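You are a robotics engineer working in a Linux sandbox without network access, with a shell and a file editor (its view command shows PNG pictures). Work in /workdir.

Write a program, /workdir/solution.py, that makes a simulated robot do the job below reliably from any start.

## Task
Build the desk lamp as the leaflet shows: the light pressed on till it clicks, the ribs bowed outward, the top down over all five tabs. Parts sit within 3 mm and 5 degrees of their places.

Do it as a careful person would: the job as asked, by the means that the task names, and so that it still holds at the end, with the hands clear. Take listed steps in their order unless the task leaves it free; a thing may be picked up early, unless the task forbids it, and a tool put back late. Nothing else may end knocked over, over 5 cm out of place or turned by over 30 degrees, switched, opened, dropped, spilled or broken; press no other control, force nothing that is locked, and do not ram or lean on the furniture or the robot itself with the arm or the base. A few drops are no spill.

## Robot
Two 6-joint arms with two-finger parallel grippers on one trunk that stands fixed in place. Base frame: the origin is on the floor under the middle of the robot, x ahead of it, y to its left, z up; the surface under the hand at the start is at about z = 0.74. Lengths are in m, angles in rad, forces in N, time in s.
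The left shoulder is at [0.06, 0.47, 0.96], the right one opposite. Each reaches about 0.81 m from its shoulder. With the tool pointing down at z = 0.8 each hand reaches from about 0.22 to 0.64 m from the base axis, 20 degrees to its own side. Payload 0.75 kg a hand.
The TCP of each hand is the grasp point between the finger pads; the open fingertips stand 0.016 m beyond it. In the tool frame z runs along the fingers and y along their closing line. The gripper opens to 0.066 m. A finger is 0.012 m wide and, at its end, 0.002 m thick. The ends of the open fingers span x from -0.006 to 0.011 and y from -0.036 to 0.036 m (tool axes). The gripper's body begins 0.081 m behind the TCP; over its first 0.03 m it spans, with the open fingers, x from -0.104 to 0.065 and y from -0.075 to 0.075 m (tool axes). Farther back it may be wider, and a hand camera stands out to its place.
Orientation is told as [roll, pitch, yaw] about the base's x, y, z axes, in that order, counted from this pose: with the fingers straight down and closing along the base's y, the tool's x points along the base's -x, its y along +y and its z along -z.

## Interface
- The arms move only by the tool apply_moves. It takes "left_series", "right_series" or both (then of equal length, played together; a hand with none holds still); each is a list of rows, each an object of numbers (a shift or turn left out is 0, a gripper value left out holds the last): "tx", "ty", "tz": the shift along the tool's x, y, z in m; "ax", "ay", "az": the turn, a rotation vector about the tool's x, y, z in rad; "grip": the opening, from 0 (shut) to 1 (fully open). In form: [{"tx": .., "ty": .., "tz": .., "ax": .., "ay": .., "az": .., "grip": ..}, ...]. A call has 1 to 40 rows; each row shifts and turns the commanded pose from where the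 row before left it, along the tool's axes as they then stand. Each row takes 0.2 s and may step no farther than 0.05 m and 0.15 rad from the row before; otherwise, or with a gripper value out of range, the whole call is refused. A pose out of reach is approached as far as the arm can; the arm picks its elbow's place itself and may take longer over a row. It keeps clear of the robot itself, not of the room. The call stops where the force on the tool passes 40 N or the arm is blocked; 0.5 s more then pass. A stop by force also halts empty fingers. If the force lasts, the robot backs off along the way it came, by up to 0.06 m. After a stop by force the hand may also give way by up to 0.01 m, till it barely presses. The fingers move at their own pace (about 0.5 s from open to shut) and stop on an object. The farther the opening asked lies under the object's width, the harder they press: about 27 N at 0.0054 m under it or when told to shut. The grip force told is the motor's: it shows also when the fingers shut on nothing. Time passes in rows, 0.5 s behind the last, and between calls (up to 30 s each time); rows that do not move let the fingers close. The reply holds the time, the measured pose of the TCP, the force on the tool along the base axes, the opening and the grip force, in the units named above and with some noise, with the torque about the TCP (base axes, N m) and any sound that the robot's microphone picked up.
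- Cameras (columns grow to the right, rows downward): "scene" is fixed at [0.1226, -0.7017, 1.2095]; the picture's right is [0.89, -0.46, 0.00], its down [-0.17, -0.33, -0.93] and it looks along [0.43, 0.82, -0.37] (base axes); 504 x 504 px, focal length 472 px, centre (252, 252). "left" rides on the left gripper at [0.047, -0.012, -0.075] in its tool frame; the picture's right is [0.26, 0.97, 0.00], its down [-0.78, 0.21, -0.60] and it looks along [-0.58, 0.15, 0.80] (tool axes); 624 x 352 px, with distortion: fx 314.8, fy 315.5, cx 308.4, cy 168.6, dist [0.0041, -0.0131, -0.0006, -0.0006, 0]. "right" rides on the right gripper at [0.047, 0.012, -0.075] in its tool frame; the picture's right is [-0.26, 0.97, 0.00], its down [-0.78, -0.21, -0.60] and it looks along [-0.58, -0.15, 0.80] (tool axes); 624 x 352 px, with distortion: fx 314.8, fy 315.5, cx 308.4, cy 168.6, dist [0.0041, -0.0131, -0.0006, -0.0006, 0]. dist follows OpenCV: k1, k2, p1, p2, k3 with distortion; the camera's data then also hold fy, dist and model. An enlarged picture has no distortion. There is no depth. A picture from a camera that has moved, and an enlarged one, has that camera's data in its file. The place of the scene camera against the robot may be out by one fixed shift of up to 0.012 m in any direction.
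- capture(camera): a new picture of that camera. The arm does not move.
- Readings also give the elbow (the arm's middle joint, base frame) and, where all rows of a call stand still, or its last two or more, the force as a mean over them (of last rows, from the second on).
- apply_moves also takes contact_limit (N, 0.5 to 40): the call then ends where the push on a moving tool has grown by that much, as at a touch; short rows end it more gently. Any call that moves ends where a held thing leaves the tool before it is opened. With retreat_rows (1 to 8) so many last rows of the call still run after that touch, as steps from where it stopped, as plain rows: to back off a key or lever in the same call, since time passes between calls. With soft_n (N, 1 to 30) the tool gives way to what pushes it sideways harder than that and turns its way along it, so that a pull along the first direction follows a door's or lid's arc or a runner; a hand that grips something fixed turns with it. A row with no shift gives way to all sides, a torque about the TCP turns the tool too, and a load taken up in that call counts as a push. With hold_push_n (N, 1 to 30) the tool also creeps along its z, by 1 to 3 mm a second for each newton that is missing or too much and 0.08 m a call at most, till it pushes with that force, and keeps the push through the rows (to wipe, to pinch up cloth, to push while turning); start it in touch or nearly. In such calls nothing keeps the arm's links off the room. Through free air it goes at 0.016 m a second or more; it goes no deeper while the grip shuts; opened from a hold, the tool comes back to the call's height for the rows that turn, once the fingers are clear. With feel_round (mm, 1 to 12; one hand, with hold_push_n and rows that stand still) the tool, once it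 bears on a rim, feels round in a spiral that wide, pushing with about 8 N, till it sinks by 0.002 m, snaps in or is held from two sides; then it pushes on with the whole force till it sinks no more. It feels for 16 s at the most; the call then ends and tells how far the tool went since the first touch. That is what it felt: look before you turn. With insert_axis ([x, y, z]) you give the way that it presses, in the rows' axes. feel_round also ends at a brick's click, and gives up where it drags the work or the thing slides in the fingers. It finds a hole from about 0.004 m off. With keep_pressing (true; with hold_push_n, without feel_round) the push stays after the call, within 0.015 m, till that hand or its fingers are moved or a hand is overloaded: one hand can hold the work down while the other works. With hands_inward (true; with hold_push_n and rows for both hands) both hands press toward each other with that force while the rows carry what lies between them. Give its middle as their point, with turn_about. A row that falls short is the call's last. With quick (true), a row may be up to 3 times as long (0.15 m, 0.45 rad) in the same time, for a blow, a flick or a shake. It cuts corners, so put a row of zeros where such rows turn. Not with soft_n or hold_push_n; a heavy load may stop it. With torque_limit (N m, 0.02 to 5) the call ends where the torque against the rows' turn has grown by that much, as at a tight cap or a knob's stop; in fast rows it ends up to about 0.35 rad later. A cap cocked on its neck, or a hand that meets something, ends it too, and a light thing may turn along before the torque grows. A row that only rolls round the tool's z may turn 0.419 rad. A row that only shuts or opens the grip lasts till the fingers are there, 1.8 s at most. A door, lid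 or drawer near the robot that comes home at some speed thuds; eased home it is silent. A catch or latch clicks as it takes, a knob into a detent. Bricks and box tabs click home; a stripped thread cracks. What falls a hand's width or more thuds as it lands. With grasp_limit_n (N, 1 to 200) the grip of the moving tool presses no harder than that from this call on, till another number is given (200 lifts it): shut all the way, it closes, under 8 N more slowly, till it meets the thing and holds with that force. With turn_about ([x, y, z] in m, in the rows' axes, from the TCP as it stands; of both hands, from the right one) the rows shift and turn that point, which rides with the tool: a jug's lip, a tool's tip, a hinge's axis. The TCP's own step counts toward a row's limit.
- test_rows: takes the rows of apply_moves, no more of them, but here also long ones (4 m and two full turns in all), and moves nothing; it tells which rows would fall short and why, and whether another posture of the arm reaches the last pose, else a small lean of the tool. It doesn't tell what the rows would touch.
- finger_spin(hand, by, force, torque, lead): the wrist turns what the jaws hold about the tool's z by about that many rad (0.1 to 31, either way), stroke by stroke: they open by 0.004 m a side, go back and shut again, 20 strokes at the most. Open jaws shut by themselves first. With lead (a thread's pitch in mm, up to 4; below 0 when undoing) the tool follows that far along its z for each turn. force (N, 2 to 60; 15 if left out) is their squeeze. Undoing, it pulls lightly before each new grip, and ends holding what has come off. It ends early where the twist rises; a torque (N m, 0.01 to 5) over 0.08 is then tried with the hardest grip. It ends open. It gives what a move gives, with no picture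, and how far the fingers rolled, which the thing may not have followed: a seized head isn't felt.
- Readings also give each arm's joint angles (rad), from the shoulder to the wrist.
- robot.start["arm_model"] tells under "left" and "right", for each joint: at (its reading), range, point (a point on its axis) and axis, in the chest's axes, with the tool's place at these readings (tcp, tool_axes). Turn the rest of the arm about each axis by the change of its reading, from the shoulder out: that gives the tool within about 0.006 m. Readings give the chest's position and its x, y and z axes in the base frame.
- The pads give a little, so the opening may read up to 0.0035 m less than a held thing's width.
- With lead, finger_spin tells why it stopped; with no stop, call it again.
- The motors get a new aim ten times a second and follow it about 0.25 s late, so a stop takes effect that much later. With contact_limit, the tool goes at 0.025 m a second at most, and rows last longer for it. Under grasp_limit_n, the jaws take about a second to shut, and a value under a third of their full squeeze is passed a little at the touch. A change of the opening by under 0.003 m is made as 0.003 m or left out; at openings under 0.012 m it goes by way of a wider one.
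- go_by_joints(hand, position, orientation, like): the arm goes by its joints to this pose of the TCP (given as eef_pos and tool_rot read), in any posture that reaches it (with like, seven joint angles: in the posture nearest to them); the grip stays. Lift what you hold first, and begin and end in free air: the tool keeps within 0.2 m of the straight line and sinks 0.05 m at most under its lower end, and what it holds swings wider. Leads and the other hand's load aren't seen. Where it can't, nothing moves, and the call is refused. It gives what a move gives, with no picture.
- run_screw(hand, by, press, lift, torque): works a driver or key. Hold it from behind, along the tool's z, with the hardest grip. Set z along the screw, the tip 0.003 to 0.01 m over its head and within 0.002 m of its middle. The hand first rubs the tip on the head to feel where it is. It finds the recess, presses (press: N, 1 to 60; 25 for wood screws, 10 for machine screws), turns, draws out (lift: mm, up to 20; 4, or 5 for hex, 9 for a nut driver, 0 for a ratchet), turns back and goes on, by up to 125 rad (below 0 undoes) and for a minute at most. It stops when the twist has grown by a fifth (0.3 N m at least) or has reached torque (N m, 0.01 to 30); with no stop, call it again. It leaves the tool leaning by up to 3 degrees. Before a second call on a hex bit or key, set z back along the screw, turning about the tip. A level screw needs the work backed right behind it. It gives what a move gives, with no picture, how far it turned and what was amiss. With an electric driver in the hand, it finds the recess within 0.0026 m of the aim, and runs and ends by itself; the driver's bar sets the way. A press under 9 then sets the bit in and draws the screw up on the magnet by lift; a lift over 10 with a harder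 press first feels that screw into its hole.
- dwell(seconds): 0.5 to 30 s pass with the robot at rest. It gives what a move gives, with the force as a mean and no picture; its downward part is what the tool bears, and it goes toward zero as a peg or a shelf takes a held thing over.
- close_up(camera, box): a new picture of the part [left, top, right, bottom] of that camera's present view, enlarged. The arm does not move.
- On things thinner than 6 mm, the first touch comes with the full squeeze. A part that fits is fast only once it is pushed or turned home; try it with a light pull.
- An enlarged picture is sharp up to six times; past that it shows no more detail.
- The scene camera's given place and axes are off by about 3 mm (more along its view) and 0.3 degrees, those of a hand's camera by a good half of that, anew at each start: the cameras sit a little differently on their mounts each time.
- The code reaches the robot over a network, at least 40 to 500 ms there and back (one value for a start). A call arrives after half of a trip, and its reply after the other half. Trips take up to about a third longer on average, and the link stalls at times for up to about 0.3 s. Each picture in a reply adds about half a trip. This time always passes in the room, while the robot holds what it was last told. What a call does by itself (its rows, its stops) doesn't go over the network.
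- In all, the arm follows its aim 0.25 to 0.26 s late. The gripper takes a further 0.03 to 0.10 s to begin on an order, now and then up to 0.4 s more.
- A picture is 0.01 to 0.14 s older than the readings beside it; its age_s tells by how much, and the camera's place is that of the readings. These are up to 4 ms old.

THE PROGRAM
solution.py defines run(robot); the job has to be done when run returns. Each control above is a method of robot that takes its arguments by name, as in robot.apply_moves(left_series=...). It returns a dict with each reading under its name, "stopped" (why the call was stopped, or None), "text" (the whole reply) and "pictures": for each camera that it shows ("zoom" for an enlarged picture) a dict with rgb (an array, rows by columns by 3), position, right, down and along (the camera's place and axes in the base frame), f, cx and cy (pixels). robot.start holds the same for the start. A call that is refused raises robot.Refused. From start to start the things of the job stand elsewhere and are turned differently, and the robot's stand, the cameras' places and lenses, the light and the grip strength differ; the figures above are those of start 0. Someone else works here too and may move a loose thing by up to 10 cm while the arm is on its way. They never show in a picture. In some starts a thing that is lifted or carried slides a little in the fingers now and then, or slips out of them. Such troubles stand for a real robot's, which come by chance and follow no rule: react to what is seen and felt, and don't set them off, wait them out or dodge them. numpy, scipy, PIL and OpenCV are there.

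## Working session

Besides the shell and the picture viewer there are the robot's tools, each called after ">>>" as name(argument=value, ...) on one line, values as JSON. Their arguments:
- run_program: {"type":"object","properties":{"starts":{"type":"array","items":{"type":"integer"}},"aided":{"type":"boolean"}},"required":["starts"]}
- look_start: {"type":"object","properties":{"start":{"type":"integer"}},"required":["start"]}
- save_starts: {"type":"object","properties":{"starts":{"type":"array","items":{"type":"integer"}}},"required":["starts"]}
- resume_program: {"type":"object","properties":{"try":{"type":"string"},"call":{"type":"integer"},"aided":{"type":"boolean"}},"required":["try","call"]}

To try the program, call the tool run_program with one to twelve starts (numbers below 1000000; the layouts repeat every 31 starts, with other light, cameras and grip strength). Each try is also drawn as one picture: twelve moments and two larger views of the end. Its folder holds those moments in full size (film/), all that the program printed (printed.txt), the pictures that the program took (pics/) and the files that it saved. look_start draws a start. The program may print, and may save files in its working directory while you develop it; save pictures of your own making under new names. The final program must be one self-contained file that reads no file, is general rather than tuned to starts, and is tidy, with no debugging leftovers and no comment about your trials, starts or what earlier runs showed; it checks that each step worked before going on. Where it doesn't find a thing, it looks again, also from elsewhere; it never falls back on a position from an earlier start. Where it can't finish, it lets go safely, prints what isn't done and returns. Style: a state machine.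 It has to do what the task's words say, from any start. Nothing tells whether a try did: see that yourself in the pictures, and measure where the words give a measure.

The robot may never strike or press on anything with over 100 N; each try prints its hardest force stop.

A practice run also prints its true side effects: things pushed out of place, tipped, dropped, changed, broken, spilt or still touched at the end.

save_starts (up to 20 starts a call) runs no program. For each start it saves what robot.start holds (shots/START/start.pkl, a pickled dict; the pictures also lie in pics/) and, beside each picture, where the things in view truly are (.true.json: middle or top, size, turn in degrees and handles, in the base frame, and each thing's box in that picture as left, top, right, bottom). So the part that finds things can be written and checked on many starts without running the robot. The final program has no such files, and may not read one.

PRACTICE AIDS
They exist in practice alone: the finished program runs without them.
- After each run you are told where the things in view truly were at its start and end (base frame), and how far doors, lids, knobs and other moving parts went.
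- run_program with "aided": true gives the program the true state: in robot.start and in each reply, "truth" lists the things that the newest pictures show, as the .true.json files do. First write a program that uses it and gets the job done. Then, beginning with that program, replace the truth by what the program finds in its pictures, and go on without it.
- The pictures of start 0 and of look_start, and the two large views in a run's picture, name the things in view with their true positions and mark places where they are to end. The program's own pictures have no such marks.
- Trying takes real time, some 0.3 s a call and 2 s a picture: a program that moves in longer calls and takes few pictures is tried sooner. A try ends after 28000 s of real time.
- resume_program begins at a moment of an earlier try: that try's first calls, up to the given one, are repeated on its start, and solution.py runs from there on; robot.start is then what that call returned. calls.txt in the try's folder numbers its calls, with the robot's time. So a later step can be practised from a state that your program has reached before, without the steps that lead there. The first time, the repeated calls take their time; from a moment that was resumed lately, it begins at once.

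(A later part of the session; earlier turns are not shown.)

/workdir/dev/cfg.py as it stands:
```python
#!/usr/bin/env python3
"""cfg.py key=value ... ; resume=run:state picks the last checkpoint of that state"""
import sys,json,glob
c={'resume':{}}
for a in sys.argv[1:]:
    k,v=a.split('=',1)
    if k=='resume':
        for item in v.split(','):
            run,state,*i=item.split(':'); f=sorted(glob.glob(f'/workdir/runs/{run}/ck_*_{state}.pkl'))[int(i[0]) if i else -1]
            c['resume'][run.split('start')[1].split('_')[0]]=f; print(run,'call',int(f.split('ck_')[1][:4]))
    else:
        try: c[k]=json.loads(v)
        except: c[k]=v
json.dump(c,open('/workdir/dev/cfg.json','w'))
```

```bash
cd /workdir/dev && wc -l p*.py harness.py cfg.py && cat p1_core.py p2_vision.py
```

```text
  191 p1_core.py
  328 p2_vision.py
  241 p3_arm.py
  174 p4_plan.py
  338 p5_job.py
   73 harness.py
   14 cfg.py
 1359 total
import cv2
import numpy as np
from scipy import ndimage
from scipy.optimize import least_squares
from scipy.spatial.transform import Rotation

MM = 0.001
DEG = np.pi / 180
UP = np.array([0.0, 0.0, 1.0])
DOWNWARD = np.diag([-1.0, 1.0, -1.0])
TABLE = 0.74


class Trouble(Exception):
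    """A step did not work out; the state machine decides whether to try it again."""


# ---------------------------------------------------------------- poses

def rot(vector):
    return cv2.Rodrigues(np.asarray(vector, float))[0]


def rot_x(a):
    c, s = np.cos(a), np.sin(a)
    return np.array([[1, 0, 0], [0, c, -s], [0, s, c]])


def rot_y(a):
    c, s = np.cos(a), np.sin(a)
    return np.array([[c, 0, s], [0, 1, 0], [-s, 0, c]])


def rot_z(a):
    c, s = np.cos(a), np.sin(a)
    return np.array([[c, -s, 0], [s, c, 0], [0, 0, 1]])


def rotvec(R):
    axis = np.array([R[2, 1] - R[1, 2], R[0, 2] - R[2, 0], R[1, 0] - R[0, 1]]) / 2
    cosine, sine = (np.trace(R) - 1) / 2, np.sqrt(axis @ axis)
    if cosine < -0.9:
        return Rotation.from_matrix(R).as_rotvec()
    return axis * (np.arctan2(sine, cosine) / sine if sine > 1e-9 else 1.0)


def pose(R=None, p=(0, 0, 0)):
    T = np.eye(4)
    if R is not None:
        T[:3, :3] = R
    T[:3, 3] = p
    return T


def flat_pose(x, y, z, yaw=0.0):
    return pose(rot_z(yaw), (x, y, z))


def inverse(T):
    return pose(T[:3, :3].T, -T[:3, :3].T @ T[:3, 3])


def carry(T, points):
    return np.asarray(points, float) @ T[:3, :3].T + T[:3, 3]


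def motion(x):
    """The pose for a shift x[:3] and a rotation vector x[3:]."""
    return pose(rot(x[3:]), x[:3])


def difference(A, B):
    """Shift and rotation vector that lead from A to B, in A's axes."""
    D = inverse(A) @ B
    return np.r_[D[:3, 3], rotvec(D[:3, :3])]


def shifted(T, by):
    return pose(T[:3, :3], T[:3, 3] + by)


def yaw_of(T):
    return np.arctan2(T[1, 0], T[0, 0])


def tilt_of(T):
    return np.arccos(np.clip(abs(T[2, 2]), 0, 1))


def wrap(angle, period=2 * np.pi):
    return (angle + period / 2) % period - period / 2


def norm(v):
    return np.linalg.norm(v, axis=-1)


def unit(v):
    return v / np.maximum(norm(v), 1e-12)[..., None]


def tool_axes(yaw, lean=0.0):
    """Fingers down with the camera looking along yaw; lean swings the fingers that way too."""
    return rot_z(yaw) @ rot_y(-lean) @ DOWNWARD


def between(A, B, step=0.02, turn=0.1):
    """Evenly spaced poses from A (left out) to B."""
    v, d = rotvec(A[:3, :3].T @ B[:3, :3]), B[:3, 3] - A[:3, 3]
    n = max(1, int(np.ceil(max(norm(d) / step, norm(v) / turn))))
    return [pose(A[:3, :3] @ rot(v * k / n), A[:3, 3] + d * k / n) for k in range(1, n + 1)]


def camera_pose(data):
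    u, _, v = np.linalg.svd(np.c_[data["right"], data["down"], data["along"]])
    return pose(u @ v, data["position"])


# ---------------------------------------------------------------- arm geometry

SHOULDER = {"left": np.array([0.06, 0.47, 0.96]), "right": np.array([0.06, -0.47, 0.96])}
JOINT_SIGNS = {"left": np.array([-1, 1, 1, -1, 1, -1]), "right": np.ones(6)}
UPPER_ARM = np.array([0.06, 0.0, 0.3])
FOREARM, HAND = 0.3, 0.2
WRIST_REACH = 0.595
JOINT_LOW = np.array([-3.0, -1.75, 0.1, -2.97, -1.75, -2.97])
JOINT_HIGH = np.array([3.0, 1.18, 3.0, 2.97, 2.14, 2.97])


def forward(shoulder, q):
    upper = rot_z(q[0]) @ rot_y(q[1])
    fore = upper @ rot_y(q[2])
    hand = fore @ rot_z(q[3]) @ rot_y(q[4]) @ rot_z(q[5])
    return pose(hand, shoulder + upper @ UPPER_ARM + fore[:, 2] * FOREARM + hand[:, 2] * HAND)


def backward(shoulder, T, near=None):
    """Joint angles for a tool pose, elbow up; a wrist beyond reach gives the stretched arm.
    The wrist is bent downward, or else the way that comes nearer to the given angles."""
    w = T[:3, 3] - T[:3, 2] * HAND - shoulder
    length, kink = norm(UPPER_ARM), np.arctan2(UPPER_ARM[0], UPPER_ARM[2])
    bend = np.arccos(np.clip((w @ w - length ** 2 - FOREARM ** 2) / (2 * length * FOREARM), -1, 1))
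    rise = np.arctan2(FOREARM * np.sin(bend), length + FOREARM * np.cos(bend))
    q = [np.arctan2(w[1], w[0]), np.arctan2(np.hypot(w[0], w[1]), w[2]) - rise - kink, bend + kink]
    R = (rot_z(q[0]) @ rot_y(q[1] + q[2])).T @ T[:3, :3]
    q = np.array(q + [np.arctan2(R[1, 2], R[0, 2]), np.arccos(np.clip(R[2, 2], -1, 1)), np.arctan2(R[2, 1], -R[2, 0])])
    return flipped(q) if near is not None and np.cos(q[3] - near[3]) < 0 else q


def jacobian(shoulder, q, point):
    """How a point that rides with the tool shifts and turns for each joint's turn."""
    upper = rot_z(q[0]) @ rot_y(q[1])
    fore = upper @ rot_y(q[2])
    wrist = fore @ rot_z(q[3])
    axes = np.array([UP, upper[:, 1], upper[:, 1], fore[:, 2], wrist[:, 1], (wrist @ rot_y(q[4]))[:, 2]])
    elbow = shoulder + upper @ UPPER_ARM
    places = np.array([shoulder] * 2 + [elbow] + [elbow + fore[:, 2] * FOREARM] * 3)
    return np.c_[np.cross(axes, point - places), axes].T


def flipped(q):
    """The same tool pose with the wrist bent the other way."""
    return np.r_[q[:3], wrap(q[3] + np.pi), -q[4], wrap(q[5] + np.pi)]


def levers(q):
    """How far the weight beyond shoulder, elbow and wrist hangs out, as a measure of their load."""
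    upper = UPPER_ARM[0] * np.cos(q[1]) + UPPER_ARM[2] * np.sin(q[1])
    fore = FOREARM * np.sin(q[1] + q[2])
    hand = 0.4 * HAND * (np.sin(q[1] + q[2]) * np.cos(q[4]) + np.cos(q[1] + q[2]) * np.sin(q[4]) * np.cos(q[3]))
    return np.array([0.0, upper + 0.7 * (fore + hand), fore + hand, 0.0, hand, 0.0])


def reaches(side, *poses, spare=0.0, flip=False):
    """Whether the arm can follow these poses, one close after the other, in one posture."""
    q = None
    for T in poses:
        if norm(T[:3, 3] - T[:3, 2] * HAND - SHOULDER[side]) > WRIST_REACH - spare:
            return False
        before, q = q, backward(SHOULDER[side], T, q)
        if before is None and flip:
            q = flipped(q)
        jumps = before is not None and abs(q - before).max() > 1.0
        if jumps or abs(q[4]) < 0.2 or (q < JOINT_LOW).any() or (q > JOINT_HIGH).any():
            return False
    return True


def bearing(side, point):
    """The direction from a shoulder to a point."""
    return np.arctan2(point[1] - SHOULDER[side][1], point[0] - SHOULDER[side][0])
from p1_core import *  # DBG


# ---------------------------------------------------------------- pictures

OTHER, MAT, WALNUT, PLYWOOD, ORANGE, YELLOW, WHITE, DARK, OUTSIDE = range(9)
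REDNESS, YELLOWNESS, PALENESS = (1.0, -0.5, -0.5), (0.5, 0.5, -1.0), (0.3, -1.0, 0.7)


def grow(mask, by):
    return cv2.distanceTransform((~mask).astype(np.uint8), cv2.DIST_L2, 3) <= by


def mat_colour(rgb):
    """The colour of the green mat, which serves as the grey card; None if little of it shows."""
    pixels = rgb[::3, ::3].reshape(-1, 3)
    green = (pixels[:, 1] > 1.02 * pixels[:, 0]) & (pixels[:, 1] > 1.1 * pixels[:, 2]) & (pixels[:, 1] > 90)
    return np.median(pixels[green], axis=0) if green.mean() > 0.15 else None


class View:
    """A picture with its camera's pose and its pixels sorted into colour classes."""

    def __init__(self, data, camera, mat):
        self.pose = camera
        self.focal = np.array([data["f"], data.get("fy", data["f"])])
        self.centre = np.array([data["cx"], data["cy"]])
        self.dist = data.get("dist", np.zeros(5))
        self.colour = (data["rgb"].astype(np.float32) + 4) / np.float32(mat + 4)
        self.size = np.array(self.colour.shape[1::-1])
        smooth = cv2.GaussianBlur(self.colour, (0, 0), 1.0)
        u, v = np.log(smooth[..., 0] / smooth[..., 1]), np.log(smooth[..., 2] / smooth[..., 1])
        w, light = u + 0.45 * v, smooth.max(axis=2)
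        self.labels = np.select(
            [(light < 0.34) & (u < 0.3), (abs(u - 0.02) < 0.09) & (abs(v) < 0.065), (v < -0.24) & (w < 0.09),
             (v < -0.49) & (u > 0.42), (v < -0.55), w > 0.28, (u > 0.21) & (v < -0.12),
             (v > 0.05) & (u > 0.05) & (u < 0.22) & (light > 0.6)],
            [DARK, MAT, YELLOW, ORANGE, YELLOW, WALNUT, PLYWOOD, WHITE], OTHER).astype(np.uint8)
        thick = ~grow(self.labels != DARK, 0.02 * data["f"])
        self.hidden = grow(thick, 0.035 * data["f"]) & grow(self.labels == DARK, 0.008 * data["f"])

    def pixels(self, points):
        """Pixel places of points given in the camera's frame."""
        depth = np.maximum(points[..., 2], 1e-3)
        x, y = np.clip(points[..., 0] / depth, -3, 3), np.clip(points[..., 1] / depth, -3, 3)
        k1, k2, p1, p2, _ = self.dist
        r2 = np.minimum(x * x + y * y, 1.6)
        gain = 1 + r2 * (k1 + r2 * k2)
        bent = np.stack([x * gain + 2 * p1 * x * y + p2 * (r2 + 2 * x * x),
                         y * gain + 2 * p2 * x * y + p1 * (r2 + 2 * y * y)], axis=-1)
        return bent * self.focal + self.centre

    def project(self, points):
        return self.pixels(carry(inverse(self.pose), points))

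    def read(self, image, uv, outside):
        inside = ((uv >= 0) & (uv < self.size)).all(axis=-1)
        index = np.clip(uv, 0, self.size - 1).astype(int)
        return np.where(inside, image[index[..., 1], index[..., 0]], outside)

    def classes(self, points):
        return self.read(self.labels, self.project(points), OUTSIDE)

    def cover(self, bodies, margin=1.5 * MM):
        """The pixels behind the fingers and behind these convex bodies (sets of corner points)."""
        mask = self.hidden.astype(np.uint8)
        for corners in bodies:
            hull = cv2.convexHull(np.round(self.project(corners)).astype(np.int32))
            width = 2 * margin * self.focal[0] / norm(corners.mean(axis=0) - self.pose[:3, 3])
            cv2.fillConvexPoly(mask, hull, 1)
            cv2.polylines(mask, [hull], True, 1, int(width) + 1)
        return mask.astype(bool)


# ---------------------------------------------------------------- models of the parts

def ring(radius, z=0.0, count=16):
    a = np.arange(count) * 2 * np.pi / count
    return np.c_[radius * np.cos(a), radius * np.sin(a), np.full(count, z)] * MM


def rectangle(x0, x1, y0, y1, z=0.0):
    return np.array([[x0, y0, z], [x1, y0, z], [x1, y1, z], [x0, y1, z]]) * MM


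def along_outline(corners, spacing):
    """Points along a closed outline, with the direction of the side that each lies on."""
    points, tangents = [], []
    for a, b in zip(corners, np.roll(corners, -1, axis=0)):
        n = max(1, round(norm(b - a) / spacing))
        points += [a + (b - a) * (k + 0.5) / n for k in range(n)]
        tangents += [unit(b - a)] * n
    return np.array(points), np.array(tangents)


def edge_rows(points, tangents, one, other, channel, always=False):
    """Edge samples: place, direction, the normals of the two faces that meet, colour weights, and
    whether the edge shows always or only where it is part of the silhouette."""
    parts = [np.broadcast_to(x, points.shape) for x in (points, tangents, one, other, channel)]
    return np.c_[np.hstack(parts), np.full(len(points), float(always))]


def solid_edges(corners, depth, channel, spacing=3 * MM, bottom=True):
    """The edges of a flat outline (counter-clockwise) that is drawn down by depth."""
    points, tangents = along_outline(corners, spacing)
    outward = np.cross(tangents, UP)
    rows = [edge_rows(points, tangents, outward, UP, channel)]
    if bottom:
        rows.append(edge_rows(points - UP * depth, tangents, outward, -UP, channel))
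    sides = np.cross(unit(np.roll(corners, -1, axis=0) - corners), UP)
    for drop in np.arange(0.7 * spacing, depth - 0.5 * spacing, spacing):
        rows.append(edge_rows(corners - UP * drop, UP, sides, np.roll(sides, 1, axis=0), channel))
    return np.vstack(rows)


def turned_edges(profile, channel, count=48):
    """The rims of a round solid whose profile is given as radius and height, from the bottom up."""
    outward = unit(ring(1, 0, count))
    slopes = unit(np.diff(np.array(profile, float), axis=0))
    faces = [-UP] + [outward * up - UP * out for out, up in slopes] + [UP]
    return np.vstack([edge_rows(ring(radius, z, count), np.cross(UP, outward), below, above, channel)
                      for (radius, z), below, above in zip(profile, faces, faces[1:])])


def marking_edges(corners, channel, spacing=2 * MM):
    """The edges of a patch on a face; the channel is higher inside than around it."""
    points, tangents = along_outline(corners, spacing)
    outward = np.cross(tangents, UP)
    return edge_rows(points, tangents, outward, outward, channel, always=True)


def placed_edges(rows, T):
    turned = [rows[:, k:k + 3] @ T[:3, :3].T for k in (3, 6, 9)]
    return np.hstack([carry(T, rows[:, :3])] + turned + [rows[:, 12:]])


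def slot_edges(inner, outer, width):
    rows = marking_edges(rectangle(inner, outer, -width / 2, width / 2), np.negative(REDNESS))
    return np.vstack([placed_edges(rows, flat_pose(0, 0, 0, k * FIFTH)) for k in range(5)])


def slot_points(*radii):
    return np.vstack([ring(r, 0, 5) for r in radii])


def spread_over(poses, points):
    return np.einsum("nij,kj->nki", poses[:, :3, :3], points) + poses[:, None, :3, 3]


class Probes:
    """Points of a part and around it, each with what its colour class counts for."""

    def __init__(self, *groups):
        self.points = np.vstack([points for points, *_ in groups])
        tables = []
        for points, weight, wanted, covering in groups:
            table = np.full(OUTSIDE + 1, -1.0)
            table[[DARK, OUTSIDE, *covering]] = 0
            table[list(wanted)] = 1
            tables.append(np.tile(table * weight / len(points), (len(points), 1)))
        self.table = np.vstack(tables) / sum(weight for _, weight, *_ in groups)

    def score(self, view, poses):
        return self.table[np.arange(len(self.points)), view.classes(spread_over(poses, self.points))].sum(axis=1)


class Part:
    def __init__(self, name, level, radius, height, colour, probes, edges, period=0.0, slots=None):
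        self.name = name
        self.level = TABLE + level * MM      # height of its origin when it stands on the table
        self.radius, self.height = radius * MM, height * MM
        self.colour, self.probes, self.edges = colour, probes, edges
        self.period, self.slots = period, slots    # the turn after which it looks the same; points in its slots


FIFTH = 2 * np.pi / 5
SLOT_RADIUS = 48 * MM
RIB_BODY, RIB_TAB, RIB_TOP = 115.5 * MM, 15.5 * MM, 127.5 * MM
RIB_PITCH = 46 * MM
UPRIGHT = pose(rot_x(np.pi / 2))


def rib_outline():
    t = np.linspace(0, 1, 13)
    bow = np.c_[15 - 7 * t + 16.4 * np.sin(np.pi * t ** 0.7), 115.5 * t]
    top = [(2, 115.5), (2, 124.5), (0, 127.5), (-8, 127.5), (-10, 124.5), (-10, 115.5), (-16, 115.5)]
    foot = [(-16, 0), (-12, 0), (-12, -14.5), (-11, -15.5), (11, -15.5), (12, -14.5), (12, 0)]
    outline = np.vstack([bow, top, foot])
    return np.c_[outline, np.full(len(outline), 2.0)] * MM


RIB_EDGES = placed_edges(solid_edges(rib_outline(), 4 * MM, REDNESS), UPRIGHT)
RIB_CORNERS = carry(UPRIGHT, np.vstack([rib_outline(), rib_outline() - 4 * MM * UP]))
RIB_FACE = np.array([(x, 0, z) for x, z in ((-8, 30), (18, 30), (-8, 65), (18, 65), (-8, 100), (8, 100), (-4, 121))]) * MM
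RIB_SEATS = [flat_pose(0, k * RIB_PITCH, 0) for k in range(-2, 3)]
STANDING = (PLYWOOD, ORANGE, OTHER)

BASE = Part("base", 25, 72, 33, (WALNUT,),
            Probes((ring(65, 0, 24), 3, (WALNUT,), STANDING), (ring(87, -12, 24), 3, (MAT,), STANDING),
                   (ring(4, 8, 6), 1, (YELLOW, ORANGE, WHITE), (PLYWOOD, OTHER))),
            np.vstack([solid_edges(ring(72, 0, 120), 0, REDNESS, bottom=False), slot_edges(36.2, 60.3, 3.9)]),
            FIFTH, slot_points(39, 45, 51, 57))
TOP = Part("top", 6, 60, 26, (WALNUT,),
           Probes((ring(55, 0, 24), 3, (WALNUT,), STANDING), (ring(67, -3, 24), 3, (MAT,), STANDING),
                  (ring(4, 12, 6), 1, (WALNUT,), ())),
           np.vstack([solid_edges(ring(60, 0, 120), 6 * MM, REDNESS), slot_edges(37.8, 50.5, 4.45)]),
           FIFTH, slot_points(40, 44, 48))
PUCK = Part("light", 0, 24.5, 27, (YELLOW,),
            Probes((ring(10, 25, 8), 2, (YELLOW,), ()), (ring(20.5, 22, 12), 1, (WHITE,), (OTHER,)),
                   (ring(37, 12, 12), 1, (MAT,), STANDING + (WALNUT,))),
            np.vstack([marking_edges(ring(16.05, 22.1, 48), YELLOWNESS),
                       turned_edges(((24.5, 0), (24.5, 18.4), (20.8, 22.1)), PALENESS)]))
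TUBE = Part("tube", 0, 28, 111, (ORANGE,),
            Probes((np.vstack([ring(25.5, 111, 12), ring(23, 55, 8), ring(23, 5, 12)]), 2, (ORANGE,), (WALNUT,)),
                   (np.vstack([ring(35, 111, 16), ring(35, 0, 16)]), 2, (MAT,), STANDING + (WALNUT, WHITE))),
            solid_edges(ring(28, 111, 72), 111 * MM, REDNESS))


def block_with(seats):
    """The slotted block with ribs in these seats; its x axis points the way of their bows."""
    groups = [(along_outline(rectangle(-24, 24, -109, 109), 16 * MM)[0], 1, (WALNUT,), STANDING),
              (along_outline(rectangle(-41, 41, -126, 126, -10), 16 * MM)[0], 1, (MAT,), STANDING)]
    groups += [(carry(RIB_SEATS[k], RIB_FACE), 0.2, (PLYWOOD,), (OTHER, ORANGE)) for k in seats]
    edges = [solid_edges(rectangle(-30, 30, -115, 115), 20 * MM, REDNESS)]
    edges += [placed_edges(RIB_EDGES, RIB_SEATS[k]) for k in seats]
    return Part("block", 20, 119, 148 if seats else 20, (WALNUT, PLYWOOD), Probes(*groups), np.vstack(edges),
                2 * np.pi if seats else np.pi)


# ---------------------------------------------------------------- finding and measuring

def grid_poses(xs, ys, z, yaws=(0.0,)):
    x, y, yaw = (a.ravel() for a in np.meshgrid(xs, ys, yaws))
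    poses = np.tile(np.eye(4), (len(x), 1, 1))
    poses[:, 0, 0] = poses[:, 1, 1] = np.cos(yaw)
    poses[:, 0, 1], poses[:, 1, 0] = -np.sin(yaw), np.sin(yaw)
    poses[:, :3, 3] = np.c_[x, y, np.full(len(x), z)]
    return poses


def best_pose(view, probes, poses):
    """The best-scoring pose; of several that score alike, the middle one."""
    scores = np.concatenate([probes.score(view, poses[k:k + 4000]) for k in range(0, len(poses), 4000)])
    best = poses[scores.argmax()]
    alike = poses[(scores > scores.max() - 0.02) & (norm(poses[:, :3, 3] - best[:3, 3]) < 0.015)]
    alike = alike[alike[:, :3, 0] @ best[:3, 0] > 0.98]
    return flat_pose(*alike[:, :3, 3].mean(axis=0), yaw_of(alike.mean(axis=0))), scores.max()


def spot(view, part, near=(0.47, 0.15), span=(0.3, 0.62), level=None):
    """Where the part most likely stands upright in this view, and how well it matches (1 at best)."""
    level = part.level if level is None else level
    step = min(part.radius / 6, 8 * MM)
    cells = grid_poses(*(c + np.arange(-s, s + step / 2, step) for c, s in zip(near, span)), level)
    likely = grow(np.isin(view.labels, part.colour), 0.03 * view.focal[0])
    cells = cells[view.read(likely, view.project(cells[:, :3, 3] + UP * 0.01), False)]
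    if not len(cells):
        return None, -1.0
    coarse, fine = [0.0], np.zeros(1)
    if part.period and part.slots is None:
        coarse, fine = np.arange(0, part.period, 0.12), np.arange(-4, 5) * 0.02
    T, _ = best_pose(view, part.probes, np.vstack([cells @ flat_pose(0, 0, 0, yaw) for yaw in coarse]))
    shifts = np.linspace(-step, step, 9)
    T, score = best_pose(view, part.probes, grid_poses(T[0, 3] + shifts, T[1, 3] + shifts, level, yaw_of(T) + fine))
    if part.slots is not None:
        shifts = np.arange(-4, 5) * MM
        poses = grid_poses(T[0, 3] + shifts, T[1, 3] + shifts, level, np.arange(0, part.period, 0.025))
        redness = cv2.GaussianBlur(view.colour @ np.float32(REDNESS), (0, 0), 1.0)
        redness[view.hidden] = usual = np.median(view.read(redness, view.project(carry(T, ring(45))), 0.3))
        T = poses[view.read(redness, view.project(spread_over(poses, part.slots)), usual).sum(axis=1).argmin()]
    return T, score


def find_edges(view, rows, T, reach, hidden):
    """Seeks the model's visible edges across their direction, up to reach pixels off.
    Returns the samples found, their normals and places in the picture, and how many were sought."""
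    eye = inverse(T)[:3, 3] - rows[:, :3]
    one, other = (eye * rows[:, 6:9]).sum(axis=1), (eye * rows[:, 9:12]).sum(axis=1)
    shown = (one * other < 0) | (rows[:, 15] > 0)
    rows, outward = rows[shown], (abs(other)[:, None] * rows[:, 6:9] + abs(one)[:, None] * rows[:, 9:12])[shown]
    outward[rows[:, 15] > 0] = rows[rows[:, 15] > 0, 6:9]
    uv = view.pixels(carry(T, rows[:, :3]))
    normals = unit(view.pixels(carry(T, rows[:, :3] + 1e-4 * rows[:, 3:6])) - uv)[:, ::-1] * (1, -1)
    normals *= np.sign(((view.pixels(carry(T, rows[:, :3] + 1e-4 * unit(outward))) - uv) * normals).sum(axis=1))[:, None]
    blur = max(0.8, view.focal[0] / 1200)
    steps = np.arange(-reach - 2 * blur, reach + 2 * blur + 0.01, 0.5)
    lines = uv[:, None] + steps[:, None] * normals[:, None]
    free = ~view.read(hidden, lines[:, abs(steps) <= 3], True).any(axis=1)
    rows, uv, normals, lines = rows[free], uv[free], normals[free], lines[free]
    if not len(rows):
        return rows, normals, uv, 0
    grid = np.float32(lines - 0.5)
    profiles = cv2.remap(view.colour, grid[..., 0], grid[..., 1], cv2.INTER_LINEAR, borderMode=cv2.BORDER_REPLICATE)
    slopes = -ndimage.gaussian_filter1d((profiles * rows[:, None, 12:15]).sum(axis=2), 2 * blur, order=1, mode="nearest")
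    slopes *= 2 * blur * ~view.read(hidden, lines, True)
    peak = (slopes * np.exp(-0.5 * (steps / (1.5 * reach)) ** 2) * (abs(steps) <= reach)).argmax(axis=1)
    a, b, c = (slopes[np.arange(len(peak)), np.clip(peak + k, 0, len(steps) - 1)] for k in (-1, 0, 1))
    offsets = steps[peak] + 0.25 * (a - c) / np.minimum(a - 2 * b + c, -1e-9)
    found = (b > 0.012) & (b >= a) & (b >= c)
    return rows[found], normals[found], (uv + offsets[:, None] * normals)[found], len(rows)


def fit(view, rows, guess, spread, reach=4 * MM, bodies=(), start=None):
    """Fits an edge model's pose. spread is how far it may lie from guess, as shifts and turns in
    its own axes. Returns the pose, the share of its visible edges that match, and their number."""
    hidden = view.cover(bodies)
    prior = inverse(view.pose) @ guess
    T = prior if start is None else inverse(view.pose) @ start
    scale = view.focal[0] / norm(carry(T, rows[:, :3].mean(axis=0)))
    noise = max(0.7, 0.2 * MM * scale)
    reach = max(reach * scale, 3 * noise)
    for reach in np.r_[reach, np.geomspace(reach, 3 * noise, 5)]:
        found, normals, places, sought = find_edges(view, rows, T, reach, hidden)
        if len(found) < 8:
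            return guess, 0.0, 0

        def misses(pose_):
            return ((view.pixels(carry(pose_, found[:, :3])) - places) * normals).sum(axis=1)

        for width in np.geomspace(reach, max(reach / 4, noise), 4):
            miss = misses(T)
            slopes = np.stack([(misses(T @ motion(d)) - miss) * 1e5 for d in np.eye(6) * 1e-5], axis=1)
            weights = 1 / (1 + (miss / width) ** 2) / noise
            system = np.vstack([slopes * weights[:, None], np.diag(1 / np.asarray(spread))])
            T = T @ motion(-np.linalg.lstsq(system, np.r_[miss * weights, difference(prior, T) / spread], rcond=None)[0])
    matched = int((abs(misses(T)) < 1.5 * noise).sum())
    view.debug = getattr(view, "debug", []) + [(places, misses(T), view.pixels(carry(T, found[:, :3])), found, normals)]  # DBG
    return view.pose @ T, matched / sought, matched
```

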